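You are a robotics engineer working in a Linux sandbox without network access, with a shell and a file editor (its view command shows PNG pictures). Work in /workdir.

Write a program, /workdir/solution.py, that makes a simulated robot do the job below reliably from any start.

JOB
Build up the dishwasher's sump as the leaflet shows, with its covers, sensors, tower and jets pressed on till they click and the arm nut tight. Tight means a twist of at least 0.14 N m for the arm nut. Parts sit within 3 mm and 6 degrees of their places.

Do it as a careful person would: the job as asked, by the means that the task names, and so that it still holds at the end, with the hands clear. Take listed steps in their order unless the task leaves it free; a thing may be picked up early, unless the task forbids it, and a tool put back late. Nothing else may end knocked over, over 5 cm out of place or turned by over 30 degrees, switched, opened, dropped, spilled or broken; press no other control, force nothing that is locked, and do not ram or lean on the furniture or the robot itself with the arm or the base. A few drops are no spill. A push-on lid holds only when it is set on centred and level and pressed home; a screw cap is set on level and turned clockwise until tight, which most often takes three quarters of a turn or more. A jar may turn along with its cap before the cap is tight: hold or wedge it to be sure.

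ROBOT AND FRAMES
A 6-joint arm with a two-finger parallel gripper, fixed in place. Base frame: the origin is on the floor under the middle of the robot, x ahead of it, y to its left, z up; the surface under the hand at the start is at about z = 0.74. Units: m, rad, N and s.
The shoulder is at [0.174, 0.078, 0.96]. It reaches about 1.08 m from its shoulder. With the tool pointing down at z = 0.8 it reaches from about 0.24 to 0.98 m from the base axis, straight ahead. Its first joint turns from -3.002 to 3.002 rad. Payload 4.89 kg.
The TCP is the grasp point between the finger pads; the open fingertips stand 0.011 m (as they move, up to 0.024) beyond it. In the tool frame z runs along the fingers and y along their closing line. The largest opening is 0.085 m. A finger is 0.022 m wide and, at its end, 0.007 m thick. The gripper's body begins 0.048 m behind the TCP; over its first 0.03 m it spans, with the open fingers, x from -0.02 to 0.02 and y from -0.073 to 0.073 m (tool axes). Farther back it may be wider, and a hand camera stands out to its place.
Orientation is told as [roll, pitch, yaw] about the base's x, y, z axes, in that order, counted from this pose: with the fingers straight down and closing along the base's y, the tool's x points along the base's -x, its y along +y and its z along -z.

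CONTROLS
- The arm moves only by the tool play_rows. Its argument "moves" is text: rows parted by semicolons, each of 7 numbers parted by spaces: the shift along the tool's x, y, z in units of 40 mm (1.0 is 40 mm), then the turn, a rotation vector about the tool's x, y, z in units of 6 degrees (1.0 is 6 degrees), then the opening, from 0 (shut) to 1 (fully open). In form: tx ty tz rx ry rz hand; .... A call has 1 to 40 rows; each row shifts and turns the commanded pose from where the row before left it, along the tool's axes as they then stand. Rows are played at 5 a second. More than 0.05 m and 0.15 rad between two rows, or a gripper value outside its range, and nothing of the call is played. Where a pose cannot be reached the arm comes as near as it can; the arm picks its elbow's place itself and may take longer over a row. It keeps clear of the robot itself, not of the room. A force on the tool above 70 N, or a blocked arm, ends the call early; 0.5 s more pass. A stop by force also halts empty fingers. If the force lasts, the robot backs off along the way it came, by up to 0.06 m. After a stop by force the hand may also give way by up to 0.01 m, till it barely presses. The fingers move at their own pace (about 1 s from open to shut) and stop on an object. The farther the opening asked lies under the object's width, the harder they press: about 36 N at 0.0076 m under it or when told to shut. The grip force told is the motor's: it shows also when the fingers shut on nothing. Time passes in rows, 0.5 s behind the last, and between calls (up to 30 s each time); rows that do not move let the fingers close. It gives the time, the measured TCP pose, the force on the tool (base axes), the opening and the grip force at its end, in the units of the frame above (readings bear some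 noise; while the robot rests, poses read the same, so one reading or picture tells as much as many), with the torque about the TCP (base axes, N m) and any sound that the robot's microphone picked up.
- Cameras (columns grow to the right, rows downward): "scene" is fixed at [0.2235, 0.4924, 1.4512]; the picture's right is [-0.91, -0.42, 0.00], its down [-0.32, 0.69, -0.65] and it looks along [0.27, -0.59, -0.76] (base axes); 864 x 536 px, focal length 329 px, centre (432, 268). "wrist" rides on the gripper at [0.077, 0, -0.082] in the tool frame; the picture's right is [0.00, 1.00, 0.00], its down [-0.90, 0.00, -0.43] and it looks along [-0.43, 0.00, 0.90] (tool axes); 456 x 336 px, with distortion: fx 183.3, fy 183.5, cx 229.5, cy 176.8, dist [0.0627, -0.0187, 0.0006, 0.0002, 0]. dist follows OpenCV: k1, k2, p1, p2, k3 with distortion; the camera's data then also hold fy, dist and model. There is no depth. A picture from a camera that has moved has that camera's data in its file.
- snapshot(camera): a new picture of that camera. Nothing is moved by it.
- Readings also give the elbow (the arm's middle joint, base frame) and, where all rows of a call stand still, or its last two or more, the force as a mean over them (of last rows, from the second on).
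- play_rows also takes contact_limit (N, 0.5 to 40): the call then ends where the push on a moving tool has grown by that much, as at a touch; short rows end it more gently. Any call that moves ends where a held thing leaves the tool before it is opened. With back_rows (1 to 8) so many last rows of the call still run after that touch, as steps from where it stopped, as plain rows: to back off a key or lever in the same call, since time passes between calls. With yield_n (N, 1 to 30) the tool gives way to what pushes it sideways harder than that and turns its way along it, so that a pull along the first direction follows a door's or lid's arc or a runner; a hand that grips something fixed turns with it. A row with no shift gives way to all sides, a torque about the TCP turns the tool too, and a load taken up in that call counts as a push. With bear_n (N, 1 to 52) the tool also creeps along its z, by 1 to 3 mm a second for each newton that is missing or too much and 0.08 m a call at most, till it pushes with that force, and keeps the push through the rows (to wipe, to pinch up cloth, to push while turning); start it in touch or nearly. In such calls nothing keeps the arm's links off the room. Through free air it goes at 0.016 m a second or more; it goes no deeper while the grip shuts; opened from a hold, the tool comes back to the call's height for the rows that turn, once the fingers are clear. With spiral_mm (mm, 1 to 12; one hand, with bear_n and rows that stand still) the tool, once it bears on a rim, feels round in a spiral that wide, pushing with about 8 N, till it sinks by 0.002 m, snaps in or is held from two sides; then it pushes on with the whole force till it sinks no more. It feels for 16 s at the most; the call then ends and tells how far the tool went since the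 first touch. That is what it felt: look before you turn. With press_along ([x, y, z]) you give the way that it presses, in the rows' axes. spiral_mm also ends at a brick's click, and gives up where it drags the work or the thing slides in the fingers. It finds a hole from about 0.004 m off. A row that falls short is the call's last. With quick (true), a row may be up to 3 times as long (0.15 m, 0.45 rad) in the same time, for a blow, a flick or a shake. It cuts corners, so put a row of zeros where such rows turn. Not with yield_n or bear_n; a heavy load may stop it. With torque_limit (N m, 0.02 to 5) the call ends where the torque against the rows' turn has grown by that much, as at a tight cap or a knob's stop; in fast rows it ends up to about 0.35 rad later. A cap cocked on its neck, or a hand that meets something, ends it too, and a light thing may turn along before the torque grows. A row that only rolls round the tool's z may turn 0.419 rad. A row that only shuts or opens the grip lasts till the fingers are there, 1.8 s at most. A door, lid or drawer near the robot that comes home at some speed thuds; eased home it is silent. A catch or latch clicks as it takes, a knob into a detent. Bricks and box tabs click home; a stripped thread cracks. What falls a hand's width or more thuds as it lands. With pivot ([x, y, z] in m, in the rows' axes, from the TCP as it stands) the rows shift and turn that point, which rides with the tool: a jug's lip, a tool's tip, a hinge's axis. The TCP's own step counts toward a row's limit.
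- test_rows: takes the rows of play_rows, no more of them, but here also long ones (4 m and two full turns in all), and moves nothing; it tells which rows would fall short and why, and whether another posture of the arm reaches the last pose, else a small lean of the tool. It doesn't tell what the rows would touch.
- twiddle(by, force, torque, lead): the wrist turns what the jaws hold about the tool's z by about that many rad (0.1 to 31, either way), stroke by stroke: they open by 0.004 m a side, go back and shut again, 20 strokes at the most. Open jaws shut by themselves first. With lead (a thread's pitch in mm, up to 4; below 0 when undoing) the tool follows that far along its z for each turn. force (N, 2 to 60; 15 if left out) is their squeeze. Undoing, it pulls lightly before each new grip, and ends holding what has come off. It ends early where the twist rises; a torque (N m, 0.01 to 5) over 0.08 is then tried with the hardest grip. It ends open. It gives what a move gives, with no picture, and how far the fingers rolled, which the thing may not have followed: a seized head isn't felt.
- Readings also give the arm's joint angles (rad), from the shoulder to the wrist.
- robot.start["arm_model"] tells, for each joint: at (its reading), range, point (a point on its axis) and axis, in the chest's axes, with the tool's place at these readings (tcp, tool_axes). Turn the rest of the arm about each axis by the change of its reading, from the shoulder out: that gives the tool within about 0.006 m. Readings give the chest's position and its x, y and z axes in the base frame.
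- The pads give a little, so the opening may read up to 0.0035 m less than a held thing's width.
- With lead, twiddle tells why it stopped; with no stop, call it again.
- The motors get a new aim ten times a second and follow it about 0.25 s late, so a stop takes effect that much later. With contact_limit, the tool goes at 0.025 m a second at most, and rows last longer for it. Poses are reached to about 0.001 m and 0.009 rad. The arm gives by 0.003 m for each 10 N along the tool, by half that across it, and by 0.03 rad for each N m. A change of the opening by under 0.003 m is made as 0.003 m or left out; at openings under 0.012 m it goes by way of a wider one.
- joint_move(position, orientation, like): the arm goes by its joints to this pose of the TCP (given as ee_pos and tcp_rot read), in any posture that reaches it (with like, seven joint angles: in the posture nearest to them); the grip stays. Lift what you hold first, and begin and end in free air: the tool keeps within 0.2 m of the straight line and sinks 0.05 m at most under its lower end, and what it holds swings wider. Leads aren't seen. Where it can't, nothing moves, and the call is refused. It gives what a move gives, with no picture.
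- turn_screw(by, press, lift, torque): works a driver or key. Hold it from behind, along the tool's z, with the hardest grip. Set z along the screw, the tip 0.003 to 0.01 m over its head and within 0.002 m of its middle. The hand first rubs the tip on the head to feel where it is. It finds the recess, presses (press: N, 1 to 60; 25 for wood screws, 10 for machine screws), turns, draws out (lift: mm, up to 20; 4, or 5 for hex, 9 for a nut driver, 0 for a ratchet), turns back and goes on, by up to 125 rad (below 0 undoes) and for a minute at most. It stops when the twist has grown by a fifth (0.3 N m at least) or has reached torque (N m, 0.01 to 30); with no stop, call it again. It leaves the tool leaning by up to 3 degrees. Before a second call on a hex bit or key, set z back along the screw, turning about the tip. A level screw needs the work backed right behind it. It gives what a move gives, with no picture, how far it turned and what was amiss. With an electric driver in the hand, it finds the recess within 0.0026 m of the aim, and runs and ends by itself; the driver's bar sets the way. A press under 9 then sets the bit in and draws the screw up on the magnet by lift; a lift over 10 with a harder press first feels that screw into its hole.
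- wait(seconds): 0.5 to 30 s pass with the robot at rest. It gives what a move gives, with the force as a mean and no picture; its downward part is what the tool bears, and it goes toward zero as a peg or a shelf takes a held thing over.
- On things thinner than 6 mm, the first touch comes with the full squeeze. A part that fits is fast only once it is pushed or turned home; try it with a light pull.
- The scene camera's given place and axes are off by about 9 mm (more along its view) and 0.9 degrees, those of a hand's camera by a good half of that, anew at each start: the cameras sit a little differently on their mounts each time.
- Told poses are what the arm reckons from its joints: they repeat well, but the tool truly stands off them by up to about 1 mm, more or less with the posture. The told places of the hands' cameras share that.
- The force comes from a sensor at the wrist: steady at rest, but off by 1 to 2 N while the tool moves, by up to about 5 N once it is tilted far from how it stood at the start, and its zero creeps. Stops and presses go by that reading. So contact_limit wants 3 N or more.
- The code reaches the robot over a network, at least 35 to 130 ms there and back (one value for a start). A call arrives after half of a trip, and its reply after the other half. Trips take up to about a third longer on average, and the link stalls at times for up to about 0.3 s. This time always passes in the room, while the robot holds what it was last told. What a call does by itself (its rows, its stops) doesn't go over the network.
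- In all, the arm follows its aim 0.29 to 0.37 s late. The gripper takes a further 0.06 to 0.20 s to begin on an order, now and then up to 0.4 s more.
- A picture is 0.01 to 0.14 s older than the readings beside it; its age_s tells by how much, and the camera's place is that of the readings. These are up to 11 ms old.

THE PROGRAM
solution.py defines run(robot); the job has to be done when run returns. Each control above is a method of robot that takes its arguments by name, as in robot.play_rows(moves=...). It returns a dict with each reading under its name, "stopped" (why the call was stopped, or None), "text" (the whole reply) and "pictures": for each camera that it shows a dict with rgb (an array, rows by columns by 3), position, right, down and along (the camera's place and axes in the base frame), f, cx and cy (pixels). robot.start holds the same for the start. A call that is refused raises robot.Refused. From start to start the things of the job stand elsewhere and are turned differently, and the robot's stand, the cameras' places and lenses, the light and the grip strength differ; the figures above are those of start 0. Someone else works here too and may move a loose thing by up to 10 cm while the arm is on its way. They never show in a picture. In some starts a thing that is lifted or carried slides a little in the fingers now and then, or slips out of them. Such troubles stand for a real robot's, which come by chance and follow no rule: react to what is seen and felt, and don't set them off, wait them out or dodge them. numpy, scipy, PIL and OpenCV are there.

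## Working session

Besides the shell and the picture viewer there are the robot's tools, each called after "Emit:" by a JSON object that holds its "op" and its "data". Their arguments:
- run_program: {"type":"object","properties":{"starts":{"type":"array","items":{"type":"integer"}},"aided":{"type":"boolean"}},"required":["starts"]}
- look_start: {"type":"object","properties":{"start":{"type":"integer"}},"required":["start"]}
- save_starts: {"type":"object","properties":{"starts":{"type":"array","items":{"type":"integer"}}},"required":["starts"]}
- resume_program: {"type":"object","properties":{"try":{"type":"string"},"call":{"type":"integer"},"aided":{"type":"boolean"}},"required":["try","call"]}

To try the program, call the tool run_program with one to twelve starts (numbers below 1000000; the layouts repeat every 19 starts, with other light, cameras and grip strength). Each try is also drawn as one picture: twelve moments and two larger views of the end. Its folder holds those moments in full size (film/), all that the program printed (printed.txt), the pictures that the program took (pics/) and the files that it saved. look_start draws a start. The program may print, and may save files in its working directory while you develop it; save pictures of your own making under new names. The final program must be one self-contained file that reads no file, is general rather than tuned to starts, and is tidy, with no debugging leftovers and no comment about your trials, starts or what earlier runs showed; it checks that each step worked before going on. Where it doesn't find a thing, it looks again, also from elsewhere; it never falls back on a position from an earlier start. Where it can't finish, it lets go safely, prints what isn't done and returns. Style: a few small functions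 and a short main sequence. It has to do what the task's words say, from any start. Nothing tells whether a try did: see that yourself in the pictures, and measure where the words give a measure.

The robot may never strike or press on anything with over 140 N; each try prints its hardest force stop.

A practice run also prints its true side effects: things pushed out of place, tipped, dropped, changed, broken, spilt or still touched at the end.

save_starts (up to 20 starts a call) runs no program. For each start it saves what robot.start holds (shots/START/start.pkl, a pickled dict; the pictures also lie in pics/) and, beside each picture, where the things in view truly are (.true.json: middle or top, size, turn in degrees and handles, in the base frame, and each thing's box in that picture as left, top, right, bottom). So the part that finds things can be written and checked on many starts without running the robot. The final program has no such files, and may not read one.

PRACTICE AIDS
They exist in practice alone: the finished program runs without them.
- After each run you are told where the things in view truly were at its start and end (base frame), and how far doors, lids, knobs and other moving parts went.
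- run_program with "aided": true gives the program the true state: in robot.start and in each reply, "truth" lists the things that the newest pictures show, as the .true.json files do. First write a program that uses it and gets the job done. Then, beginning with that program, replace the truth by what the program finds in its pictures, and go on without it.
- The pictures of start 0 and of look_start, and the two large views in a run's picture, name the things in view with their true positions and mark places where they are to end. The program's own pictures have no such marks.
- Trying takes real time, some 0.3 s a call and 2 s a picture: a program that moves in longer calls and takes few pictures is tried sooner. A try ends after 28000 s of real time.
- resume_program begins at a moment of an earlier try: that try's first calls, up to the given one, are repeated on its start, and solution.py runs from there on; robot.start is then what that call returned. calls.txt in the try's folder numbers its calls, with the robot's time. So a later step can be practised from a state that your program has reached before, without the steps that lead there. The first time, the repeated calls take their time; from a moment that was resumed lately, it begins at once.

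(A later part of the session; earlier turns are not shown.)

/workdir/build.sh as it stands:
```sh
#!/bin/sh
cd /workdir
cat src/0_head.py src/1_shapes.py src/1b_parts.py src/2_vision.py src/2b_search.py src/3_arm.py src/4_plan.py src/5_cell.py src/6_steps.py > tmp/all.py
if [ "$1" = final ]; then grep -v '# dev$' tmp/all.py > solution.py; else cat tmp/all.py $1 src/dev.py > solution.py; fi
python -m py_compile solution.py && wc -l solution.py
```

```bash
cd /workdir && cat src/2_vision.py src/dev.py tmp/res.py; ls runs | tail -30
```

```text
# ---------------------------------------------------------------- pictures

# Bounds on warmth and on magenta, as shares of the brightness, and on the brightness against the picture's.
COLOURS = {
    "red": ((0.2, 1), (0.17, 1), (0, 9)),
    "orange": ((0.185, 0.5), (-0.07, 0.14), (0, 9)),
    "yellow": ((0.15, 0.5), (-0.4, -0.09), (0, 9)),
    "green": ((-0.2, 0.14), (-1, -0.11), (0, 9)),
    "blue": ((-1, -0.17), (0.02, 1), (0, 9)),
    "pale blue": ((-0.19, -0.05), (-0.05, 0.05), (0.2, 9)),
    "white": ((-0.045, 0.06), (-0.06, 0.05), (0.55, 9)),
    "steel": ((-0.04, 0.09), (-0.06, 0.05), (0.5, 9)),
    "grey": ((-0.055, 0.06), (-0.06, 0.05), (0.4, 1.6)),
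    "dark": ((-0.11, 0.06), (-0.06, 0.06), (-1, 0.78)),
    "black": ((-0.07, 0.09), (-0.06, 0.06), (-1, 0.55)),
}
KIN = {"steel": "white", "grey": "white", "dark": "black"}


def sample(image, pixels):
    flat = np.asarray(pixels, np.float32).reshape(-1, pixels.shape[-2], 2)
    values = cv2.remap(image, flat, None, cv2.INTER_LINEAR)
    return values.reshape(pixels.shape[:-1] + image.shape[2:])


class View:
    """A wrist picture, enlarged twice, with its edges and the place that it was taken from."""

    def __init__(self, picture, tool, gap, mount, gain):
        self.lens = np.array([picture["f"], picture["fy"]]) * 2, np.array([picture["cx"], picture["cy"]]) * 2 + 0.5
        self.dist, self.tool = picture["dist"], tool
        self.axes = np.array([picture["right"], picture["down"], picture["along"]]).T
        self.mount(mount)
        self.small = picture["rgb"]
        mixed = cv2.transform(self.rgb, np.array([[0.4, 0.4, 0.3], [0.8, -0.8, 0], [0.5, 0.5, -1.0]], np.float32))
        gx, gy = cv2.Sobel(mixed, -1, 1, 0, scale=0.25), cv2.Sobel(mixed, -1, 0, 1, scale=0.25)
        total = np.ones((1, 3), np.float32)
        xx, xy, yy = (cv2.transform(product, total) for product in (gx * gx, gx * gy, gy * gy))
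        self.slope = cv2.merge([xx, xy, yy])
        power = cv2.magnitude(xx - yy, 2 * xy) + 1e-3
        faint = (1.2 + 0.02 * cv2.blur(np.ascontiguousarray(mixed[..., 0]), (9, 9))) ** 2
        weight = power / ((power + faint) * cv2.dilate(power, np.ones((5, 5))))
        self.lines = cv2.merge([(xx - yy) * weight, 2 * xy * weight])
        self.soft_lines = cv2.GaussianBlur(self.lines, (0, 0), 1.5)
        self.free = np.zeros(mixed.shape[:2], np.uint8)
        self.free[5:-30, 5:-5] = 1
        for block in finger_blocks(gap):
            self.cover(carry(tool, block))
        self.balance(gain)

    @property
    def rgb(self):
        return cv2.GaussianBlur(cv2.resize(self.small.astype(np.float32), None, fx=2, fy=2, interpolation=cv2.INTER_CUBIC), (0, 0), 1.0)

    def balance(self, gain):
        self.gain, self.last_tint = gain.astype(np.float32), (None, None)

    def tint(self, colour):
        """How well each pixel has the colour, from 0 to 1."""
        if colour != self.last_tint[0]:
            red, green, blue = cv2.split(self.rgb * self.gain)
            light = red + green + blue + 30
            tones = (red - blue) / light, (red + blue - 2 * green) / light, light / np.percentile(light[self.free > 0][::16], 70)
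            inside = [np.minimum(tone - low, high - tone) / soft
                      for tone, (low, high), soft in zip(tones, COLOURS[colour], (0.03, 0.03, 0.25))]
            self.last_tint = colour, np.clip(np.min(inside, 0) + 0.5, 0, 1).astype(np.float32)
        return self.last_tint[1]

    def mount(self, error):
        """Corrects the camera's place on the hand by a shift and a turn in the tool's axes."""
        self.eye = carry(self.tool, error[:3] + (77, 0, -81.5))
        self.turn = Rotation.from_rotvec(self.tool[:3, :3] @ error[3:], degrees=True).as_matrix() @ self.axes

    def project(self, points):
        local = (points - self.eye) @ self.turn
        flat = local[..., :2] / np.maximum(local[..., 2:], 1)
        k1, k2, p1, p2, _ = self.dist
        square = np.minimum((flat ** 2).sum(-1, keepdims=True), 3)
        bent = flat * (1 + (k1 + k2 * square) * square + 2 * (flat @ (p2, p1))[..., None]) + square * (p2, p1)
        return np.clip(bent * self.lens[0] + self.lens[1], -3e4, 3e4)

    def cover(self, points):
        hull = cv2.convexHull(self.project(points).astype(np.int32))
        cv2.fillConvexPoly(self.free, hull, 0)
        cv2.polylines(self.free, [hull], True, 0, 9)

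    def shows(self, points):
        return sample(self.free, self.project(points)) > 0

    def edges(self, shape, place):
        """The shape's edge points in this picture, their pixels and the edges' normals there."""
        points, tangents = shape.edges(carry(np.linalg.inv(place), self.eye))
        points = carry(place, points)
        pixels = self.project(points)
        along = self.project(points + 0.5 * tangents @ place[:3, :3].T) - pixels
        normals = along[:, ::-1] * (-1, 1) / (np.hypot(*along.T)[:, None] + 1e-9)
        seen = sample(self.free, pixels) > 0
        return points[seen], pixels[seen], normals[seen], len(seen)


def doubled(normals):
    return np.c_[normals[:, 0] ** 2 - normals[:, 1] ** 2, 2 * normals[:, 0] * normals[:, 1]]


def agreement(views, shape, place):
    """How well the shape's edges lie on those of the pictures (0 to 1), and the share of them in sight."""
    total, count, share = 0.0, 0, 0.0
    for view in views:
        points, pixels, normals, of = view.edges(shape, place)
        if len(points):
            total += (sample(view.lines, pixels) * doubled(normals)).sum()
            count, share = count + len(points), max(share, len(points) / of)
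    return total / (count + 8), share


def scan(views, thing, place, span, step, axes=np.eye(3)[:2]):
    """The score and the place of the best shift of the thing along the axes, on a grid, by edges and colour."""
    ticks = np.arange(-(span // step), span // step + 1) * step
    shifts = np.stack(np.meshgrid(*[ticks] * len(axes)), -1).reshape(-1, len(axes))
    total, count, inner = np.zeros(len(shifts)), 0, carry(place, thing.inner)

    def moved(points):
        pixels = view.project(points)
        return pixels + np.tensordot(shifts, np.array([view.project(points + axis) - pixels for axis in axes]), 1)

    for view in views:
        points, _, normals, _ = view.edges(thing.shape, place)
        if len(points):
            few = slice(None, None, 1 + len(points) // 200)
            total += sample(view.soft_lines, moved(points[few])).reshape(len(shifts), -1) @ doubled(normals[few]).ravel()
            count += len(points[few])
            if len(inner):
                total += 0.3 * len(points[few]) * sample(view.tint(thing.colour), moved(inner)).mean(1)
    return total.max() / (count + 8), nudged(place, np.append(shifts[total.argmax()] @ axes, np.zeros(3)))


def edge_offsets(view, pixels, normals, span):
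    """For each pixel, the way along its normal to the nearest clear edge, and how much that edge counts."""
    ticks = np.arange(-span - 0.5, span + 0.6, 0.5)
    across = np.c_[normals[:, 0] ** 2, 2 * normals[:, 0] * normals[:, 1], normals[:, 1] ** 2]
    slope = (sample(view.slope, pixels[:, None] + ticks[:, None] * normals[:, None]) * across[:, None]).sum(-1)
    slope = np.sqrt(np.maximum(slope, 0))
    slope = slope[:, :-2] + 2 * slope[:, 1:-1] + slope[:, 2:]
    before, here, after = slope[:, :-2], slope[:, 1:-1], slope[:, 2:]
    peaks = (here >= before) * (here > after) * np.sqrt(here) * np.exp(-0.5 * (ticks[2:-2] / span) ** 2)
    at = np.arange(len(pixels)), peaks.argmax(1)
    offsets = ticks[2:-2][at[1]] + 0.25 * (after[at] - before[at]) / np.maximum(2 * here[at] - before[at] - after[at], 1e-6)
    offsets = np.clip(offsets, -span, span)
    clear = (sample(view.lines, pixels + offsets[:, None] * normals) * doubled(normals)).sum(1)
    return offsets, np.maximum(clear, 0) ** 2 * (peaks[at] > 0)


def nudged(place, change):
    """The place after a shift (mm) and a turn about its own origin (degrees), both in the table's axes."""
    moved = place.copy()
    moved[:3, :3] = Rotation.from_rotvec(change[3:], degrees=True).as_matrix() @ place[:3, :3]
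    moved[:3, 3] += change[:3]
    return moved


def change_between(start, end):
    """The shift and the turn that lead from one frame to the other, in the first one's axes."""
    move = np.linalg.inv(start) @ end
    return np.append(move[:3, 3], Rotation.from_matrix(move[:3, :3]).as_rotvec(degrees=True))


SLIDE, SLIDE_AND_TURN = np.eye(6)[[0, 1]], np.eye(6)[[0, 1, 5]]


def refine(views, shape, place, ways, mount=None):
    """Fits the shape's edges by moving it in the given ways; with a mount, that is fitted too, in place."""
    for span in (5, 4, 3, 3):
        rates, offsets, weights = [], [], []
        for view in views:
            points, pixels, normals, _ = view.edges(shape, place)
            if len(points) < 4:
                continue
            moved = [view.project(points + way[:3] + np.cross(np.radians(way[3:]), points - place[:3, 3])) for way in ways]
            if mount is not None:
                for way in np.eye(6):
                    view.mount(mount + way)
                    moved.append(view.project(points))
                view.mount(mount)
            rates.append(((np.array(moved) - pixels) * normals).sum(-1).T)
            offset, weight = edge_offsets(view, pixels, normals, span)
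            offsets.append(offset)
            weights.append(weight)
        if not rates:
            break
        rates, offsets, weights = np.vstack(rates), np.concatenate(offsets), np.concatenate(weights)
        change = np.zeros(rates.shape[1])
        for _ in range(4):
            weighted = rates.T * weights / (1 + ((offsets - rates @ change) / (0.3 * span)) ** 2)
            change = np.linalg.solve(weighted @ rates + 0.3 * np.eye(len(change)), weighted @ offsets)
        place = nudged(place, change[:len(ways)] @ ways)
        if mount is not None:
            mount += change[len(ways):]
            for view in views:
                view.mount(mount)
    return place


def turned(place, yaw):
    return nudged(place, np.array([0, 0, 0, 0, 0, yaw], float))


def calibrate(views, thing, guess):
    """The camera's error on its mount and the shape's place, from pictures taken with the hand turned apart."""
    shape = thing.shape
    points, targets = shape.corners[::10], []
    for view in views:
        tries = [scan([view], thing, nudged(guess, np.array([0, 0, z, 0, 0, yaw])), 27, 1.5)
                 for yaw in (-3, -1, 1, 3) for z in (-8, -4, 0, 4, 8)]
        seen = max(tries, key=lambda found: found[0])[1]
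        targets.append(view.project(carry(refine([view], shape, refine([view], shape, seen, np.eye(6)), np.eye(6)), points)))

    def misfit(unknown):
        for view in views:
            view.mount(unknown[3:])
        moved = carry(nudged(guess, unknown[:3] @ SLIDE_AND_TURN), points)
        return np.append([view.project(moved) - target for view, target in zip(views, targets)], unknown[6:] * 3)

    unknown = least_squares(misfit, np.zeros(9), loss="soft_l1").x
    misfit(unknown)
    mount = unknown[3:]
    return refine(views, shape, nudged(guess, unknown[:3] @ SLIDE_AND_TURN), SLIDE_AND_TURN, mount), mount



_run = run
np.set_printoptions(suppress=True, legacy='1.25')
_cells, _init = [], Cell.__init__


def _new(self, robot):
    _init(self, robot); _cells.append(self)


Cell.__init__ = _new


def _state():
    c = _cells[-1]
    return dict(mount=c.mount.copy(), gain=c.gain.copy(), sump=c.sump.place, trays=[t.place for t in c.trays], fixtures=[t.place for t in c.fixtures],
                leaflet=c.leaflet and (c.leaflet.place, c.leaflet.shape.prisms), parts={p.name: (p.place, p.fitted) for p in c.parts},
                held=c.held and (c.held.name, c.held.grip.hold.copy(), c.held.grip.width))


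class _Spy:
    def __init__(s, robot):
        import time
        s.states = {}
        s.robot, s.start, s.Refused, s.rec, s.t0, s.clock = robot, robot.start, robot.Refused, [('start', {}, robot.start)], time.time(), 0

    def __getattr__(s, name):
        def call(**kw):
            import time, pickle
            r = getattr(s.robot, name)(**kw)
            s.rec.append((name, kw, r))
            if name == 'snapshot' and _cells: s.states[len(s.rec) - 1] = _state()
            s.clock = r.get('clock', s.clock)
            skip = ('clock', 'ee_pos', 'tcp_rot', 'force:', 'wrist_torque', 'finger_gap', 'gripper_force', 'joint', 'elbow', 'chest', 'mean force')
            extra = ' | '.join(l[:110] for l in r['text'].split('\n') if not l.startswith(skip))
            opts = {k: v for k, v in kw.items() if k != 'moves'}
            if 'ee_pos' in r:
                print('   #%d t%.0f w%.0f %s n%d %s p(%.1f %.1f %.1f) y%.0f l%.0f F%s T%.3f g%.1f/%.0f %s' % (len(s.rec) - 1, s.clock, time.time() - s.t0, name[:4], kw.get('moves', '').count(';') + 1, opts or '',
                      r['ee_pos'][0] * 1e3, r['ee_pos'][1] * 1e3, r['ee_pos'][2] * 1e3 - 740, np.degrees(r['tcp_rot'][2]), np.degrees(r['tcp_rot'][1]), r['force'], r['wrist_torque'][2], r['finger_gap'] * 1e3, r['gripper_force'], extra))
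            else:
                print('   #%d %s' % (len(s.rec) - 1, name))
            return r
        return call


def run(robot):
    import sys, pickle, traceback, time
    out = sys.stdout
    sys.stdout = open('log.txt', 'w', buffering=1)
    spy = _Spy(robot)
    try:
        _run(spy)
    except Exception:
        traceback.print_exc(file=sys.stdout)
    finally:
        pickle.dump(spy.rec, open('rec.pkl', 'wb')); pickle.dump(spy.states, open('states.pkl', 'wb'))
        sys.stdout.close(); sys.stdout = out
        lines = [l for l in open('log.txt') if not l.startswith('  ')]
        print('sim %.0f wall %.0f' % (spy.clock, time.time() - spy.t0), ''.join(lines[-2:])[-200:])

def resumed(robot, run, call):
    import pickle
    ST = pickle.load(open(f'/workdir/runs/{run}/states.pkl', 'rb')); st = ST[max(k for k in ST if k <= call)]
    c = Cell(robot); c.mount, c.gain, c.sump.place = st['mount'], st['gain'], st['sump']
    c.trays = [replace(tray(), place=p) for p in st['trays']]; c.fixtures = [replace(t, place=p) for t, p in zip((holders(), rack()), st['fixtures'])]
    c.leaflet = Thing('leaflet', Shape(st['leaflet'][1]), place=st['leaflet'][0])
    for p in c.parts: p.place, p.fitted = st['parts'][p.name]
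    c.arm.opening = c.arm.gap
    if st['held']:
        c.held = c.part(st['held'][0]); c.held.grip = Grip(c.arm.pose, st['held'][2], 40, st['held'][1], None, True); c.arm.opening = st['held'][2] - 12
    return c
019_start12
019_start16
019_start2
019_start5
019_start6
019_start7
020_start19
020_start20
020_start21
020_start22
020_start23
020_start24
020_start25
020_start26
020_start27
020_start28
020_start34
020_start36
021_start39
021_start41
021_start42
021_start44
021_start45
021_start47
021_start49
021_start52
021_start53
021_start54
021_start55
021_start56
```

```bash
cd /workdir && cat src/2b_search.py; cat tmp/brief.py; cat log.sh
```

```text
# ---------------------------------------------------------------- finding things

def tilt(place):
    return np.degrees(np.arccos(np.clip(place[2, 2], -1, 1)))


def middle(thing, place=None):
    return carry(thing.place if place is None else place, thing.shape.middle)


def centred(thing, turn, point):
    """The place of the thing that is turned so, with its middle at the point."""
    return frame(*point - middle(thing, turn)) @ turn


def top_of(thing):
    return carry(thing.place, thing.shape.corners)[:, 2].max()


def distance(things, points):
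    """Distance of each point from the nearest of the things and the table."""
    nearest = points[..., 2]
    for thing in things:
        nearest = np.minimum(nearest, thing.shape.distance(carry(np.linalg.inv(thing.place), points)))
    return nearest


def floor(things, point):
    """The height of the surface that a thing at this point stands on; thin walls don't count."""
    heights = np.arange(0, 130, 0.5)
    columns = np.array([level(np.tile(point[:2] + shift, (len(heights), 1)), 0) + np.outer(heights, (0, 0, 1))
                        for shift in ((3, 3), (-3, -3), (3, -3), (-3, 3))])
    return ((distance(things, columns) < 0.01) * heights).max(1).min()


def overlaps(thing, place, others):
    """Whether the thing at this place would share its room with one of the others."""
    core = carry(place, thing.shape.middle + 0.5 * (thing.shape.corners[::3] - thing.shape.middle))
    return any((prism_distance(other.shape.prisms, carry(np.linalg.inv(other.place), core)).min(-1) < 0).mean() > 0.2
               for other in others)


def colour_match(views, thing, place):
    """How much more the thing's outline is filled with its colour than what lies round it."""
    inside, outside = [np.zeros(3)], [np.zeros(1)]
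    for view in views:
        blocks = [view.project(carry(place, np.vstack([level(rim, bottom), level(rim, top)])))
                  for rim, bottom, top in thing.shape.walls if bottom >= thing.bare]
        pixels = np.vstack(blocks)
        low, high = np.maximum(pixels.min(0) - 8, 0).astype(int), np.maximum(pixels.max(0) + 8, 0).astype(int)
        window = np.s_[low[1]:high[1], low[0]:high[0]]
        free, tint = view.free[window], view.tint(thing.colour)[window]
        if free.any():
            mask = np.zeros_like(free)
            for block in blocks:
                cv2.fillConvexPoly(mask, cv2.convexHull((block - low).round().astype(np.int32)), 1)
            inside.append(tint[mask * free > 0])
            outside.append(tint[(cv2.dilate(mask, np.ones((13, 13))) - cv2.dilate(mask, np.ones((5, 5)))) * free > 0])
    return np.concatenate(inside).mean() - 0.7 * np.concatenate(outside).mean()


def match(views, thing, place):
    """How well the thing at this place explains the pictures; edges and colour both have to fit."""
    edges, share = agreement(views, thing.shape, place)
    return np.sqrt(max(edges, 0) * max(colour_match(views, thing, place), 0)) * min(1, 2 * share)


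def colour_plan(views, colour, grid):
    """How much the points of the grid have the colour in the pictures that show them."""
    pixels = [view.project(grid) for view in views]
    seen = np.array([sample(view.free, at) for view, at in zip(views, pixels)])
    return ((seen * [sample(view.tint(colour), at) for view, at in zip(views, pixels)]).sum(0) + 0.01) / (seen.sum(0) + 0.03)


def proposals(views, thing, box, others, count):
    """The places in the box (low corner, high corner) where most of the thing's colour is, clear of the others."""
    shape = thing.shape
    step = float(np.clip(shape.radius / 12, 2, 5))
    grid = np.stack(np.meshgrid(*[np.arange(low, high, step) for low, high in zip(*box)], [3]), -1)[:, :, 0]
    heights = (12, 32, 52, 72, 92) if thing.astray else (shape.middle[2], shape.height)[:1 + (shape.radius < 30)]
    plans = {z: colour_plan(views, thing.colour, grid + (0, 0, z)) for z in heights}
    for plan, other in product(plans.values(), others):
        rim = cv2.convexHull(((carry(other.place, other.shape.corners)[:, :2] - box[0]) / step).astype(np.int32))
        cv2.fillConvexPoly(plan, rim, 0)
    span = np.arange(-int(shape.radius / step + 5), int(shape.radius / step + 6)) * step
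    patch = np.stack(np.meshgrid(span, span, [0]), -1)[:, :, 0]
    tries, scores = list(product(np.arange(0, 180, 4) if thing.wide else [0], plans)), []
    for yaw, z in tries:
        off = plan_distance(shape.prisms, carry(frame(yaw=-yaw), patch)[..., None, :2]).min(-1)
        inner, ring = off < 0, (off > step) & (off < 4 * step)
        scores.append(cv2.filter2D(plans[z], -1, inner / inner.sum() - 0.9 * ring / ring.sum()))
    best, which, found = np.max(scores, 0), np.argmax(scores, 0), []
    least = max(0.08, 0.3 * best.max())
    while len(found) < count and best.max() > least:
        at = np.unravel_index(best.argmax(), best.shape)
        yaw, z = tries[which[at]]
        found.append(frame(*grid[at][:2], z + 3, yaw))
        best[np.hypot(*(grid - grid[at])[..., :2].transpose(2, 0, 1)) < np.clip(1.5 * shape.radius, 15, 100)] = 0
    return found


def set_down(thing, point, ground, yaw, pitch=0.0, height=0.0):
    """The thing's place with its middle over the point."""
    place = frame(0, 0, floor(ground, point) + height, yaw, pitch)
    place[:2, 3] = point[:2] - middle(thing, place)[:2]
    return place


def snug(views, thing, places, ground, span):
    """The best fit of the thing near any of the places, at rest on the ground, and its score."""
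    step = 1.0 if span < 15 else 2.0
    tries = sorted((scan(views, thing, place, span, step) for place in places), key=lambda found: -found[0])
    fits = []
    for _, place in tries[:2]:
        start = min(places, key=lambda start: np.abs(start - place)[:3, :3].sum())
        sink = floor(ground, middle(thing, place)) - floor(ground, middle(thing, start))
        if sink:
            place = scan(views, thing, nudged(place, np.eye(6)[2] * sink), 6, 1)[1]
        place = refine(views, thing.shape, place, SLIDE_AND_TURN if thing.period or tilt(place) > 1 else SLIDE)
        fits.append((match(views, thing, place), place))
    return max(fits, key=lambda fit: fit[0])


def in_sight(views, thing, place):
    return [view for view in views if view.shows(carry(place, thing.shape.corners)).mean() > 0.3]


def attitudes(thing, yaw):
    """All the ways that a fallen thing may be turned; a wide one runs about along that yaw."""
    if thing.wide:
        turns = product(range(0, thing.period, 180), (-7, -3.5, 0, 3.5, 7), range(-24, 25, 8), (0, 22, -22, 90, -90, 180))
        return [frame(yaw=yaw + flip + turn, pitch=pitch) @ rolled(roll) for flip, turn, pitch, roll in turns]
    return [frame(yaw=yaw, pitch=pitch) for pitch in range(0, 181, 15)
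            for yaw in np.linspace(0, 360, 1 + int(23.9 * np.sin(np.radians(pitch))), endpoint=False)]


def tumbled_fit(views, thing, point, yaw, ground, span):
    """The best fit of the thing in any attitude with its middle near the point, and its score."""
    ray = np.sum([(point - view.eye) / np.linalg.norm(point - view.eye) for view in views], 0)
    axes = np.linalg.svd(ray[None])[2] * [[2], [1], [1]]
    tries = [scan(views, thing, centred(thing, turn, point), span, span / 5, axes) for turn in attitudes(thing, yaw)]
    tries, fits = [place for _, place in sorted(tries, key=lambda found: -found[0])], []
    for place in [place for place in tries if tilt(place) < 80][:4] + [place for place in tries if tilt(place) > 80][:6]:
        spins = [0] if thing.wide else range(0, max(thing.period, 1), 15)
        place = max((scan(views, thing, place @ frame(yaw=spin), 2, 1, axes) for spin in spins), key=lambda found: found[0])[1]
        for _ in range(3):
            place = refine(views, thing.shape, place, np.eye(6))
        afloat = abs(distance(ground, carry(place, thing.shape.corners)).min())
        doubt = 0.06 + 0.1 * (tilt(place) > 100 and thing.shape.height < thing.shape.radius) + min(max(afloat - 3, 0) / 50, 0.15)
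        fits.append((match(views, thing, place) - doubt, place if tilt(place) > 5 else frame(*place[:3, 3], heading(place))))
    return max(fits, key=lambda fit: fit[0])


def best_fit(views, thing, guess, ground, span, enough=CLEAR_MATCH):
    """The thing's score and place near the guess: upright if that fits well, else in the best of its rests, or tumbled."""
    point, sight = guess[:3, 3], in_sight(views, thing, guess)
    yaws = heading(guess) + (np.add.outer((0, 180), (-3, 0, 3)).ravel() if thing.wide else np.arange(0, max(thing.period, 1), 15))
    start = set_down(thing, point, ground, 0)
    fits = [snug(sight, thing, [turned(frame(z=lift) @ start, yaw) for yaw in yaws], ground, span)
            for lift in {0, thing.propped}]
    if thing.seat and max(score for score, _ in fits) < enough:
        for pitch, height in thing.shape.rests():
            start = set_down(thing, point, ground, 0, pitch, height)
            turns = yaws if pitch == 180 else range(0, 360, 15)
            score, place = snug(sight, thing, [frame(*point, yaw) @ frame(*-point) @ start for yaw in turns], ground, span)
            fits.append((score - (0.1 if pitch == 180 else 0.04), place))
        if thing.astray and sight:
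            fits.append(tumbled_fit(sight, thing, point, heading(guess), ground, max(span, 14)))
    return max(fits, key=lambda fit: fit[0])


def likely_places(views, thing, box, ground, others):
    """Where in the box to try the thing: where its colour is and, if it went astray, round about where it did."""
    def promise(guess):
        place = set_down(thing, guess[:3, 3], ground, heading(guess))
        return scan(in_sight(views, thing, place), thing, place, 22 if thing.shape.radius > 28 else 12, 2)[0]

    if not thing.astray:
        guesses = proposals(views, thing, box, others + ground[:1], 6 if thing.wide else 16)
        return guesses if thing.wide else sorted(guesses, key=promise)[-4:]
    alike = [other for other in others if KIN.get(other.colour, other.colour) == KIN.get(thing.colour, thing.colour)]
    guesses = proposals(views, thing, box, [other for other in alike if not (thing.wide and other.fitted)], 10)
    points = [np.add(thing.astray, shift) for shift in product((-38, 0, 38), repeat=2)] * (not thing.wide)
    return guesses + [frame(*point, floor(ground, point) + thing.shape.middle[2]) for point in points]


def search(views, thing, box, ground, others):
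    """Scores and places, the best first, of what looks like the thing in the box."""
    span = 22 if thing.shape.radius > 28 or thing.astray else 12
    fits = [best_fit(views, thing, guess, ground, span) for guess in likely_places(views, thing, box, ground, others)]

    def rank(fit):
        return -fit[0] + (min(np.hypot(*middle(thing, fit[1])[:2] - thing.astray), 200) / 1400 if thing.astray else 0)

    return sorted((fit for fit in fits if not overlaps(thing, fit[1], others)), key=rank)
import sys,re,itertools
for run in sys.argv[1:]:
    out=[]; cur=''
    for l in open(f'/workdir/runs/{run}/log.txt'):
        l=l.rstrip()
        k=re.match(r'  grip ([a-z ]+?) \[',l)
        if k: cur=k.group(1)
        n=re.match(r'   #(\d+)',l)
        if n: call=n.group(1)
        h=re.search(r'heard: ([^|]*)',l)
        if h and h.group(1).strip()!='snap': out.append(f'#{call} [{cur}] {h.group(1).strip()}')
        if 'passed its limit' in l: out.append(f'#{call} [{cur}] FORCE')
        if not l.startswith(' '): out.append((f'#{call} ' if 'nowhere' not in l else '')+l[:60])
        k=re.match(r'  lowered ([a-z ]+?) (\(.*\)) 5 ',l)
        if k and k.group(2)!='(0, 0)': out.append(f'{k.group(1)} search')
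        k=re.match(r'  close ([a-z ]+?) (\d\S*) .* shift \[(.*)\]',l)
        if k and (float(k.group(2))<0.3 or max(abs(float(x)) for x in k.group(3).split())>3.5): out.append(f'#{call} moved {k.group(1)}')
    print(run,' | '.join(k+(f' x{n}' if n>1 else '') for k,n in ((k,len(list(g))) for k,g in itertools.groupby(out))))
R=${1:-$(ls -d runs/*|tail -1)}; sed 's/stopped in row/ST/; s/mean force: \[[^]]*\]//; s/the force on the tool changed by as much as was asked//; s/; the commanded pose now lies.*got//' $R/log.txt | cut -c1-${2:-200}
```

```bash
cd /workdir && ./build.sh && ./log.sh runs/021_start53 190 | sed -n '/#262 /,/#335 /p'
```

```text
1721 solution.py
   #262 snapshot
  close arm nut 0.62 [640.1 529.3   4. ] -0.0 0 shift [0.5 0.5 0. ]
  grip arm nut [640.1 529.3  30.3 -30.    0. ] 43 True [670. 289. 147. 166.   0.] [ 0.  -0.  26.3] 0
   #263 t483 w2279 play n1  p(639.4 529.1 54.7) y-30 l-0 F[-0.1, 0.0, 0.6] T0.010 g44.6/0 
   #264 t486 w2287 play n7 {'contact_limit': 6} p(640.4 529.8 30.9) y-30 l-0 F[0.0, -0.4, 0.2] T0.000 g44.6/0 
   #265 t487 w2293 play n1  p(640.4 529.9 30.9) y-30 l-0 F[0.1, -0.5, 0.2] T0.010 g29.9/56 
   #266 t494 w2327 play n31  p(670.4 288.9 159.1) y166 l0 F[-0.4, -0.1, -0.6] T0.000 g29.9/55 
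   #267 snapshot
  hold arm nut 0.33 0.33 0 0
  sump 0.43 [0.2 0.1] -0.04
   #268 t496 w2336 play n2  p(670.4 289.0 153.0) y166 l0 F[0.0, -0.3, 0.5] T0.000 g29.9/55 
   #269 t497 w2350 play n3 {'contact_limit': 5} p(669.7 289.2 148.4) y166 l0 F[0.4, -0.6, 1.3] T0.000 g29.9/56 heard: pop | ST 3: ; the commanded pose now lies on the ro
  lowered arm nut (0, 0) 5 1.0
   #270 t498 w2369 play n3  p(670.0 288.7 148.2) y136 l0 F[0.1, 0.5, 7.7] T0.010 g29.9/56 
   #271 t500 w2389 play n3  p(670.1 288.4 147.8) y106 l0 F[-1.6, -0.4, 10.4] T0.030 g29.9/56 
   #272 t501 w2411 play n3  p(669.9 288.5 147.7) y76 l0 F[-2.3, -0.5, 12.6] T0.020 g29.9/56 
   #273 t502 w2431 play n3  p(669.4 288.2 147.7) y46 l0 F[-0.4, -0.2, 12.0] T0.020 g29.9/55 
   #274 t504 w2453 play n3  p(669.6 288.6 147.6) y16 l0 F[-2.2, -0.9, 11.7] T0.040 g29.9/55 
   #275 t505 w2474 play n3  p(669.2 288.6 147.4) y-14 l-0 F[-0.4, -0.2, 12.0] T0.020 g29.9/56 
   #276 t507 w2496 play n3  p(669.3 288.7 147.3) y-44 l0 F[0.6, -0.1, 11.9] T0.040 g29.9/56 
   #277 t508 w2516 play n3  p(669.6 289.1 147.5) y-44 l0 F[-0.1, -1.0, 6.2] T0.010 g29.9/56 
   #278 t510 w2535 play n1  p(669.6 289.1 147.6) y-44 l0 F[0.3, -0.8, 0.2] T0.010 g36.7/0 
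   #279 t512 w2540 play n4  p(669.4 289.0 171.1) y-44 l0 F[-0.3, -0.2, -0.4] T0.000 g36.7/0 
   #280 t515 w2556 play n11  p(670.7 288.7 159.5) y-89 l0 F[-0.6, -0.2, 2.3] T0.000 g0.0/46 
   #281 t516 w2574 play n6 {'contact_limit': 5.0} p(670.7 288.9 159.5) y-89 l0 F[-0.3, -0.8, 1.8] T0.000 g0.0/46 ST 4: ; the commanded pose now lies on the ro
   #282 t518 w2592 play n3  p(670.3 288.7 159.2) y-89 l0 F[0.2, 0.1, 10.9] T0.010 g0.0/46 
   #283 t519 w2609 play n3  p(670.5 288.3 159.1) y-89 l0 F[-0.8, 0.1, 20.3] T0.010 g0.0/46 
   #284 t520 w2627 play n3  p(671.2 288.8 158.5) y-89 l0 F[0.1, -0.6, 30.2] T0.000 g0.0/46 
   #285 t522 w2648 play n3  p(670.6 288.5 157.7) y-89 l0 F[-3.3, 0.0, 38.8] T0.010 g0.0/45 
   #286 t523 w2671 play n3  p(670.6 288.6 157.7) y-89 l0 F[-5.1, -2.7, 49.0] T0.010 g0.0/46 
   #287 t524 w2692 play n3  p(670.4 288.6 157.6) y-89 l0 F[-4.3, -1.9, 56.8] T0.020 g0.0/46 
   #288 t526 w2712 play n3  p(670.3 288.5 157.6) y-89 l0 F[-1.9, -0.5, 60.4] T0.020 g0.0/45 
   #289 t527 w2737 play n3  p(670.6 288.6 158.0) y-89 l0 F[3.4, -0.7, 16.4] T0.030 g0.0/45 
  pushed spray tower 13.6 False
   #290 t529 w2755 play n3  p(669.8 288.6 163.3) y-89 l0 F[0.1, -0.4, 0.2] T-0.010 g0.0/45 
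   #291 snapshot
  seated arm nut 0.41 [ 0.3 -0.1  0. ] 0
   #292 t537 w2781 play n36  p(669.9 288.5 178.2) y174 l0 F[0.0, -0.9, 0.1] T-0.010 g11.9/0 
   #293 t538 w2786 play n3  p(669.5 289.1 165.8) y174 l0 F[-0.1, -0.4, 0.3] T0.000 g11.9/0 
   #294 t540 w2799 play n4 {'contact_limit': 5.0} p(670.0 289.2 158.6) y174 l0 F[0.1, -0.9, 1.5] T0.000 g11.9/0 ST 4: ; the commanded pose now lies on the ro
   #295 t541 w2819 play n3  p(669.9 289.3 158.4) y174 l0 F[-2.1, -1.4, 10.7] T-0.010 g11.9/0 
   #296 t542 w2841 play n3  p(669.8 289.2 158.2) y174 l0 F[-2.1, -0.4, 20.5] T-0.010 g11.9/0 
   #297 t547 w2911 play n13 {'bear_n': 30, 'torque_limit': 0.18} p(669.2 289.5 156.5) y-125 l1 F[-4.9, 1.5, 29.0] T0.030 g12.2/2 
  X spin 117.1 [-4.8  1.9 28.7] 0.03 139 False False
   #298 t548 w2933 play n3  p(669.2 289.6 156.9) y-125 l0 F[-1.9, -0.4, 9.1] T-0.010 g11.9/0 
   #299 t549 w2945 play n3  p(668.9 289.0 167.2) y-125 l0 F[0.3, -0.3, -0.2] T-0.010 g11.9/0 
   #300 t553 w2956 play n13  p(668.9 288.9 167.2) y174 l0 F[-0.3, -0.8, 0.2] T-0.010 g11.9/0 
   #301 t554 w2959 play n2  p(669.8 289.1 161.5) y174 l-0 F[0.0, -0.2, 0.4] T0.000 g11.9/0 
   #302 t555 w2969 play n4 {'contact_limit': 5.0} p(669.7 289.1 157.1) y174 l-0 F[0.0, -0.4, 1.2] T0.000 g11.9/0 ST 4: ; the commanded pose now lies on the ro
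   #303 t557 w2988 play n3  p(669.7 289.1 156.9) y174 l0 F[-2.2, -1.5, 10.9] T0.000 g11.9/0 
   #304 t558 w3008 play n3  p(669.6 289.0 156.6) y174 l0 F[-1.6, -0.3, 20.6] T0.000 g11.9/0 
   #305 t562 w3069 play n13 {'bear_n': 30, 'torque_limit': 0.18} p(669.6 289.5 155.1) y-125 l0 F[-3.9, 0.5, 28.6] T0.020 g12.2/2 
  X spin 115.7 [-3.9  0.7 28.2] 0.02 139 False False
   #306 t563 w3086 play n3  p(669.5 289.6 155.4) y-125 l0 F[-0.2, 2.9, 9.0] T-0.020 g11.9/0 
   #307 t565 w3097 play n3  p(669.2 288.8 165.1) y-125 l0 F[-0.2, -0.5, -0.2] T-0.010 g11.9/0 
   #308 t568 w3106 play n13  p(669.2 288.9 165.1) y174 l0 F[-0.1, -0.7, 0.0] T0.000 g11.9/0 
   #309 t569 w3109 play n2  p(670.3 288.9 160.2) y174 l0 F[0.2, -0.2, 0.4] T0.000 g11.9/0 
   #310 t571 w3121 play n4 {'contact_limit': 5.0} p(670.1 289.1 155.8) y174 l0 F[0.2, -0.3, 1.6] T0.000 g11.9/0 ST 4: ; the commanded pose now lies on the ro
   #311 t572 w3141 play n3  p(669.9 289.1 155.6) y174 l0 F[0.5, 0.4, 10.3] T0.000 g11.9/0 
   #312 t573 w3161 play n3  p(669.9 289.1 155.4) y174 l0 F[-2.0, -0.1, 20.7] T-0.010 g11.9/0 
   #313 t577 w3221 play n13 {'bear_n': 30, 'torque_limit': 0.18} p(669.3 289.8 153.9) y-125 l0 F[-5.1, 0.3, 28.7] T0.020 g12.2/3 
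  X spin 114.5 [-5.3  0.5 28.3] 0.02 139 False False
   #314 t578 w3241 play n3  p(669.3 289.8 154.3) y-125 l0 F[-0.2, 2.0, 8.5] T0.030 g11.9/0 
   #315 t580 w3253 play n3  p(668.8 288.6 163.9) y-125 l-0 F[0.2, -0.4, -0.2] T-0.030 g11.9/0 
   #316 t583 w3264 play n13  p(668.9 288.6 163.8) y174 l0 F[0.2, -0.5, 0.1] T-0.010 g11.9/0 
   #317 t584 w3267 play n2  p(670.2 289.5 159.3) y174 l0 F[-0.1, -0.4, 0.5] T0.010 g11.9/0 
   #318 t586 w3279 play n4 {'contact_limit': 5.0} p(670.2 289.3 154.3) y174 l0 F[0.3, -0.5, 1.2] T0.010 g11.9/0 ST 4: ; the commanded pose now lies on the ro
   #319 t588 w3299 play n3  p(670.1 289.2 154.1) y174 l0 F[-0.1, 0.0, 10.1] T0.000 g11.9/0 
   #320 t589 w3317 play n3  p(670.1 289.2 153.9) y174 l1 F[-2.4, -0.4, 20.5] T0.000 g11.9/0 
   #321 t593 w3385 play n13 {'bear_n': 30, 'torque_limit': 0.18} p(670.2 290.8 152.4) y-125 l0 F[-5.1, 1.3, 28.4] T0.020 g12.2/3 
  X spin 113.0 [-5.   1.7 27.9] 0.01 139 False False
   #322 t594 w3412 play n3  p(669.9 291.0 152.7) y-125 l0 F[-1.1, 2.2, 8.7] T0.010 g11.9/0 
   #323 t595 w3426 play n3  p(669.2 289.8 163.2) y-125 l-0 F[-0.1, -0.3, -0.1] T-0.010 g11.9/0 
   #324 t599 w3437 play n13  p(669.2 289.8 163.2) y174 l-0 F[0.4, -0.6, -0.1] T-0.010 g11.9/0 
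   #325 t600 w3442 play n2  p(669.5 288.7 157.1) y174 l-0 F[0.2, -0.5, 0.0] T-0.010 g11.9/0 
   #326 t601 w3455 play n4 {'contact_limit': 5.0} p(670.5 289.1 152.9) y174 l-0 F[0.1, -0.2, 1.0] T0.000 g11.9/0 ST 4: ; the commanded pose now lies on the ro
   #327 t603 w3478 play n3  p(670.4 289.0 152.7) y174 l0 F[-0.2, 0.3, 10.2] T0.010 g11.9/0 
   #328 t604 w3498 play n3  p(670.4 289.0 152.5) y174 l0 F[-2.5, -0.2, 20.1] T0.000 g11.9/0 
   #329 t608 w3558 play n13 {'bear_n': 30, 'torque_limit': 0.18} p(670.3 289.6 150.9) y-125 l0 F[-4.6, -0.7, 28.6] T0.020 g12.2/2 
  X spin 111.5 [-4.8 -0.2 28.6] 0.03 139 False False
   #330 t609 w3577 play n3  p(670.1 289.7 151.3) y-125 l0 F[0.2, -0.2, 8.6] T0.020 g11.9/0 
   #331 t611 w3588 play n3  p(670.1 289.8 161.2) y-125 l0 F[-0.1, -0.1, -0.2] T0.000 g11.9/0 
   #332 t614 w3599 play n13  p(670.4 289.7 161.3) y174 l0 F[-0.4, -0.6, 0.0] T-0.010 g11.9/0 
   #333 t616 w3602 play n2  p(669.8 287.9 156.3) y174 l-0 F[0.0, -0.4, 0.5] T-0.010 g11.9/0 
   #334 t617 w3612 play n4 {'contact_limit': 5.0} p(670.2 288.2 151.4) y174 l-0 F[0.2, -0.3, 1.5] T0.010 g11.9/0 ST 4: ; the commanded pose now lies on the ro
   #335 t618 w3635 play n3  p(670.2 288.2 151.1) y174 l0 F[-2.3, -0.9, 10.8] T0.010 g11.9/0 
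```

```bash
cd /workdir && ls runs/021_start53 && cat runs/021_start53/printed.txt | head -30 && python tmp/brief.py $(ls runs | grep ^021) && grep -n "heard" runs/021_start53/log.txt | cut -c1-200
```

```text
calls.txt
film
film.png
log.txt
pics
printed.txt
rec.pkl
solution.py
states.pkl
sim 851 wall 5136 X pinch [617. 399. 108. -69.   0.  90.] True False 26.6 [ 0.   0.3 -0.6] 108.0
The sump is built up.

021_start39 flat screen search | #268 [arm nut] pop | #364 X pinch [746. 158. 108. -64.   0.  90.] True False 26.5 [-0. | #400 X pinch [683. 390. 108. 115.   0. -90.] True False 26.5 [ 0. | #450 square_up: the spray arm does not stay as it is turned | #497 square_up: the spray arm does not stay as it is turned | #512 The sump is built up.
021_start41 #135 moved heat probe | #305 [arm nut] pop | #407 X pinch [698. 115. 108. 114.   0. -90.] True False 26.9 [-0. | #443 X pinch [640. 348. 108. -66.   0.  90.] True False 26.4 [-0. | #470 The sump is built up.
021_start42 #35 moved drain rotor | #379 X pinch [613. 258. 108. -63.   0.  90.] True False 26.9 [-0. | #417 X pinch [582. 497. 108. -73.   0.  90.] True False 26.3 [-0. | #443 The sump is built up.
021_start44 
021_start45 #302 [arm nut] pop | #387 X pinch [528. 218. 108. 108.   0. -90.] True False 26.8 [-0. | #423 X pinch [761. 123. 108.   8.   0.  90.] True False 26.8 [-0. | #449 The sump is built up.
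021_start47 #24 moved flood float | #270 [arm nut] pop | #363 X pinch [733. 304. 108. -98.   0.  90.] True False 26.9 [ 0. | #388 X pinch [741.  53. 108. 122.   0. -90.] True False 26.9 [-0. | #405 The sump is built up.
021_start49 #287 [arm nut] pop | #389 X pinch [650. 210. 108. 112.   0. -90.] True False 26.4 [-0. | #434 X pinch [640. 451. 108. -78.   0.  90.] True False 26.7 [-0. | #460 The sump is built up.
021_start52 #251 [arm nut] pop | #364 X pinch [611. 107. 108. 101.   0. -90.] True False 26.5 [-0. | #409 X pinch [607. 347. 108. -79.   0.  90.] True False 26.9 [-0. | #444 The sump is built up.
021_start53 #269 [arm nut] pop | #385 X pinch [662. 163. 108. 111.   0. -90.] True False 26.3 [ 0. | #421 X pinch [617. 399. 108. -69.   0.  90.] True False 26.6 [ 0. | #457 The sump is built up.
021_start54 #35 moved drain rotor | #270 [arm nut] pop | #387 X pinch [708. 210. 108. -70.   0.  90.] True False 26.8 [ 0. | #432 X pinch [667. 447. 108. -70.   0.  90.] True False 26.8 [ 0. | #486 The sump is built up.
021_start55 #347 [arm nut] FORCE | #369 X pinch [633. 160. 108. 114.   0. -90.] True False 26.5 [-0. | #405 X pinch [575. 391. 108. 114.   0. -90.] True False 26.5 [ 0. | #431 The sump is built up.
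021_start56 #352 X pinch [705. 209. 108. -63.   0.  90.] True False 26.9 [-0. | #388 X pinch [634. 438. 108. 117.   0. -90.] True False 26.9 [-0. | #415 The sump is built up.
124:   #79 t144 w722 play n3  p(740.6 254.2 82.9) y1 l-1 F[-3.6, -1.8, 28.4] T0.010 g0.0/46 heard: snap
142:   #91 t166 w826 play n3  p(623.0 200.0 58.1) y1 l-0 F[-2.9, -1.5, 21.7] T-0.010 g44.6/56 heard: snap
160:   #104 t190 w935 play n3  p(702.4 189.5 60.0) y1 l-0 F[-1.5, -1.7, 19.5] T-0.010 g32.0/56 heard: snap
188:   #125 t231 w1112 play n3  p(579.4 347.6 55.0) y1 l-41 F[-3.4, -1.8, 15.9] T0.070 g14.4/56 heard: snap
218:   #149 t269 w1321 play n3  p(598.4 283.0 72.0) y1 l-0 F[-5.2, -1.2, 32.4] T-0.010 g0.0/46 heard: snap
286:   #198 t354 w1726 play n3  p(670.2 289.2 144.5) y1 l-1 F[-2.2, -1.8, 39.5] T0.010 g0.0/46 heard: snap
394:   #269 t497 w2350 play n3 {'contact_limit': 5} p(669.7 289.2 148.4) y166 l0 F[0.4, -0.6, 1.3] T0.000 g29.9/56 heard: pop | stopped in row 3: the force on the tool changed by as much as was asked;
532:   #385 t715 w4405 play n9  p(662.0 163.6 107.7) y111 l0 F[-2.3, -2.9, 3.8] T0.280 g26.3/56 heard: snap
581:   #421 t790 w4742 play n9  p(616.1 398.9 108.0) y-69 l0 F[-2.9, -2.7, 4.0] T0.210 g26.6/56 heard: snap
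```

```bash
cd /workdir && for r in 39 41 45 47 49 52 54; do echo == $r; n=$(grep -n "heard: pop" runs/021_start$r/log.txt | head -1 | cut -d: -f1); ./log.sh runs/021_start$r 150 | sed -n "$((n-2)),$((n+4))p"; grep "heard" runs/021_start$r/log.txt | awk '{print $1, $NF}' | tr '\n' ' '; echo; done
```

```text
== 39
   #266 t544 w2711 play n3  p(743.1 283.7 158.9) y172 l0 F[1.0, 1.3, 10.5] T0.010 g11.7/0 
   #267 t545 w2728 play n3  p(743.1 283.6 158.7) y172 l0 F[-1.1, 1.1, 20.1] T0.010 g11.7/0 
   #268 t549 w2784 play n13 {'bear_n': 30, 'torque_limit': 0.18} p(743.1 284.2 156.8) y-127 l0 F[-0.6, 1.2, 29.4] T0.030 g12.0/1 heard: pop
  X spin 117.4 [-0.7  0.7 28.5] 0.02 139 True False
   #269 t551 w2806 play n3  p(743.2 284.3 157.2) y-127 l0 F[-0.3, 2.7, 8.8] T0.010 g11.7/1 
   #270 t552 w2820 play n3  p(743.2 282.9 166.8) y-127 l-0 F[0.6, 0.0, 0.4] T-0.010 g11.7/0 heard: snap
   #271 t556 w2831 play n13  p(743.0 283.2 167.1) y172 l0 F[0.1, 0.0, 0.2] T0.000 g11.7/0 
#68 snap #82 snap #97 snap #119 snap #135 snap #174 snap #268 pop #270 snap #364 snap #400 snap 
== 41
   #303 t641 w3079 play n3  p(698.9 240.3 158.1) y169 l0 F[-2.2, 1.1, 9.7] T0.010 g12.5/0 
   #304 t643 w3104 play n3  p(698.8 240.2 157.9) y169 l0 F[-1.4, 0.3, 19.3] T0.020 g12.5/1 
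   #305 t647 w3160 play n13 {'bear_n': 30, 'torque_limit': 0.18} p(697.9 242.0 156.4) y-130 l0 F[-5.6, 3.5, 29.8] T0.030 g10.8/3 heard: pop
  X spin 117.0 [-5.   4.1 30.6] 0.02 139 True False
   #306 t648 w3183 play n3  p(698.1 241.9 156.8) y-130 l0 F[-1.5, 1.4, 7.3] T0.000 g10.1/1 
   #307 t650 w3200 play n3  p(697.5 241.1 166.8) y-130 l0 F[-0.5, -1.4, -1.6] T0.000 g12.7/0 heard: snap | ST 3: the held thing left the tool; the com
   #308 t653 w3211 play n13  p(697.4 241.4 166.6) y169 l-0 F[-0.8, -1.2, -1.4] T0.010 g12.7/0 
#73 snap #87 snap #101 snap #151 snap #165 snap #216 snap #305 pop #307 one #407 snap #443 snap 
== 45
   #300 t578 w2836 play n3  p(655.9 197.0 156.3) y166 l0 F[0.2, 1.4, 11.4] T0.030 g12.0/0 
   #301 t580 w2853 play n3  p(655.9 196.9 156.1) y166 l0 F[-1.7, 1.3, 22.2] T0.020 g12.0/0 
   #302 t584 w2918 play n13 {'bear_n': 30, 'torque_limit': 0.18} p(655.7 196.9 154.7) y-133 l0 F[-8.2, 0.0, 30.8] T0.000 g10.0/6 heard: pop
  X spin 115.3 [-8.6 -0.4 30.6] -0.01 139 True False
   #303 t586 w2940 play n3  p(656.0 196.9 155.0) y-133 l0 F[1.1, 1.3, 6.2] T-0.010 g11.2/0 
   #304 t587 w2952 play n3  p(655.0 196.4 166.6) y-133 l0 F[0.1, 0.3, 0.3] T-0.010 g11.2/0 heard: snap
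   #305 t590 w2962 play n13  p(655.7 197.0 166.8) y166 l-0 F[0.0, 0.0, 0.4] T0.010 g11.2/0 
#81 snap #93 snap #109 snap #153 snap #167 snap #206 snap #302 pop #304 snap #387 snap #423 snap 
== 47
   #268 t593 w2886 play n3  p(746.7 179.3 158.3) y164 l0 F[-2.9, 0.2, 9.4] T0.030 g12.5/0 
   #269 t594 w2903 play n3  p(746.5 179.3 158.1) y164 l1 F[-1.8, 0.7, 18.7] T0.020 g12.5/0 
   #270 t598 w2958 play n13 {'bear_n': 30, 'torque_limit': 0.18} p(746.7 180.5 156.2) y-135 l0 F[-3.5, 3.1, 29.1] T0.030 g11.3/6 heard: pop
  X spin 116.8 [-2.7  2.8 29.4] 0.01 139 True False
   #271 t600 w2977 play n3  p(746.9 180.6 156.5) y-135 l0 F[-1.5, 2.4, 9.3] T-0.010 g10.5/1 
   #272 t601 w2991 play n3  p(746.0 179.9 165.5) y-135 l0 F[-0.5, 0.1, -1.2] T0.000 g13.3/0 heard: snap | ST 3: the held thing left the tool; the comm
   #273 t604 w3001 play n13  p(745.9 180.0 165.5) y164 l0 F[-0.8, -0.1, -0.7] T0.010 g13.3/0 
#72 snap #85 snap #100 snap #120 snap #134 snap #184 snap #270 pop #272 one #363 snap #388 snap 
== 49
   #285 t656 w3078 play n3  p(675.4 333.7 158.5) y177 l0 F[1.8, 0.6, 9.9] T0.000 g12.4/0 
   #286 t657 w3096 play n3  p(675.5 333.7 158.3) y177 l0 F[-0.4, 0.2, 20.3] T0.000 g12.4/0 
   #287 t662 w3162 play n13 {'bear_n': 30, 'torque_limit': 0.18} p(676.3 334.6 156.7) y-121 l0 F[-3.1, 2.8, 28.4] T0.010 g9.6/5 heard: pop
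  X spin 117.3 [-3.2  2.5 28. ] 0.01 139 True False
   #288 t663 w3186 play n3  p(676.3 334.6 157.1) y-121 l0 F[2.1, 1.8, 8.6] T-0.010 g8.7/1 
   #289 t665 w3201 play n3  p(675.5 333.7 166.5) y-121 l-0 F[-0.3, 0.3, 0.4] T-0.030 g12.4/0 heard: snap | ST 3: the held thing left the tool; the com
   #290 t668 w3214 play n13  p(675.5 333.8 166.8) y177 l-0 F[-0.5, 0.6, 0.7] T-0.010 g12.4/0 
#68 snap #82 snap #97 snap #143 snap #157 snap #196 snap #287 pop #289 one #389 snap #434 snap 
== 52
  lowered arm nut (0, 0) 5 -0.2
   #250 t507 w2380 play n3  p(639.4 229.3 146.4) y126 l0 F[-0.3, 2.2, 10.4] T0.040 g29.6/46 
   #251 t508 w2404 play n3  p(639.6 228.9 146.2) y96 l-0 F[2.4, 1.7, 10.0] T0.040 g29.6/46 heard: pop
   #252 t510 w2430 play n3  p(639.7 228.6 146.0) y66 l0 F[1.4, -1.2, 10.2] T0.050 g29.6/46 
   #253 t512 w2463 play n3  p(640.0 228.4 145.9) y35 l-0 F[1.5, -0.6, 11.6] T0.050 g29.6/46 
   #254 t513 w2488 play n3  p(640.1 228.1 145.7) y6 l-0 F[0.2, -0.8, 12.0] T0.040 g29.6/45 
   #255 t515 w2514 play n3  p(640.2 228.1 145.9) y-24 l-0 F[-1.3, -3.8, 12.6] T0.070 g29.6/46 
#68 snap #91 snap #103 snap #123 snap #138 snap #176 snap #251 pop #258 snap #364 snap #409 snap 
== 54
  sump 0.49 [-0.1  0.8] -0.11
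   #269 t554 w2627 play n2  p(717.3 335.1 152.4) y165 l-0 F[0.2, -0.1, 0.3] T0.010 g30.1/48 
   #270 t556 w2644 play n3 {'contact_limit': 5} p(716.8 335.3 147.0) y165 l-0 F[0.3, -0.3, -1.6] T0.010 g30.1/48 heard: pop | ST 3: ; the commanded po
  lowered arm nut (0, 0) 5 0.1
   #271 t558 w2667 play n3  p(717.1 335.5 147.7) y135 l0 F[-0.9, -0.9, 7.4] T0.030 g30.1/48 
   #272 t559 w2687 play n3  p(717.0 335.6 147.6) y105 l0 F[-0.4, -0.9, 11.4] T0.030 g30.1/48 
   #273 t560 w2706 play n3  p(717.1 335.7 147.4) y75 l-0 F[-1.5, -0.3, 11.8] T0.040 g30.1/48 
#73 snap #88 snap #113 snap #132 snap #147 snap #199 snap #270 ro #387 snap #432 snap 
```

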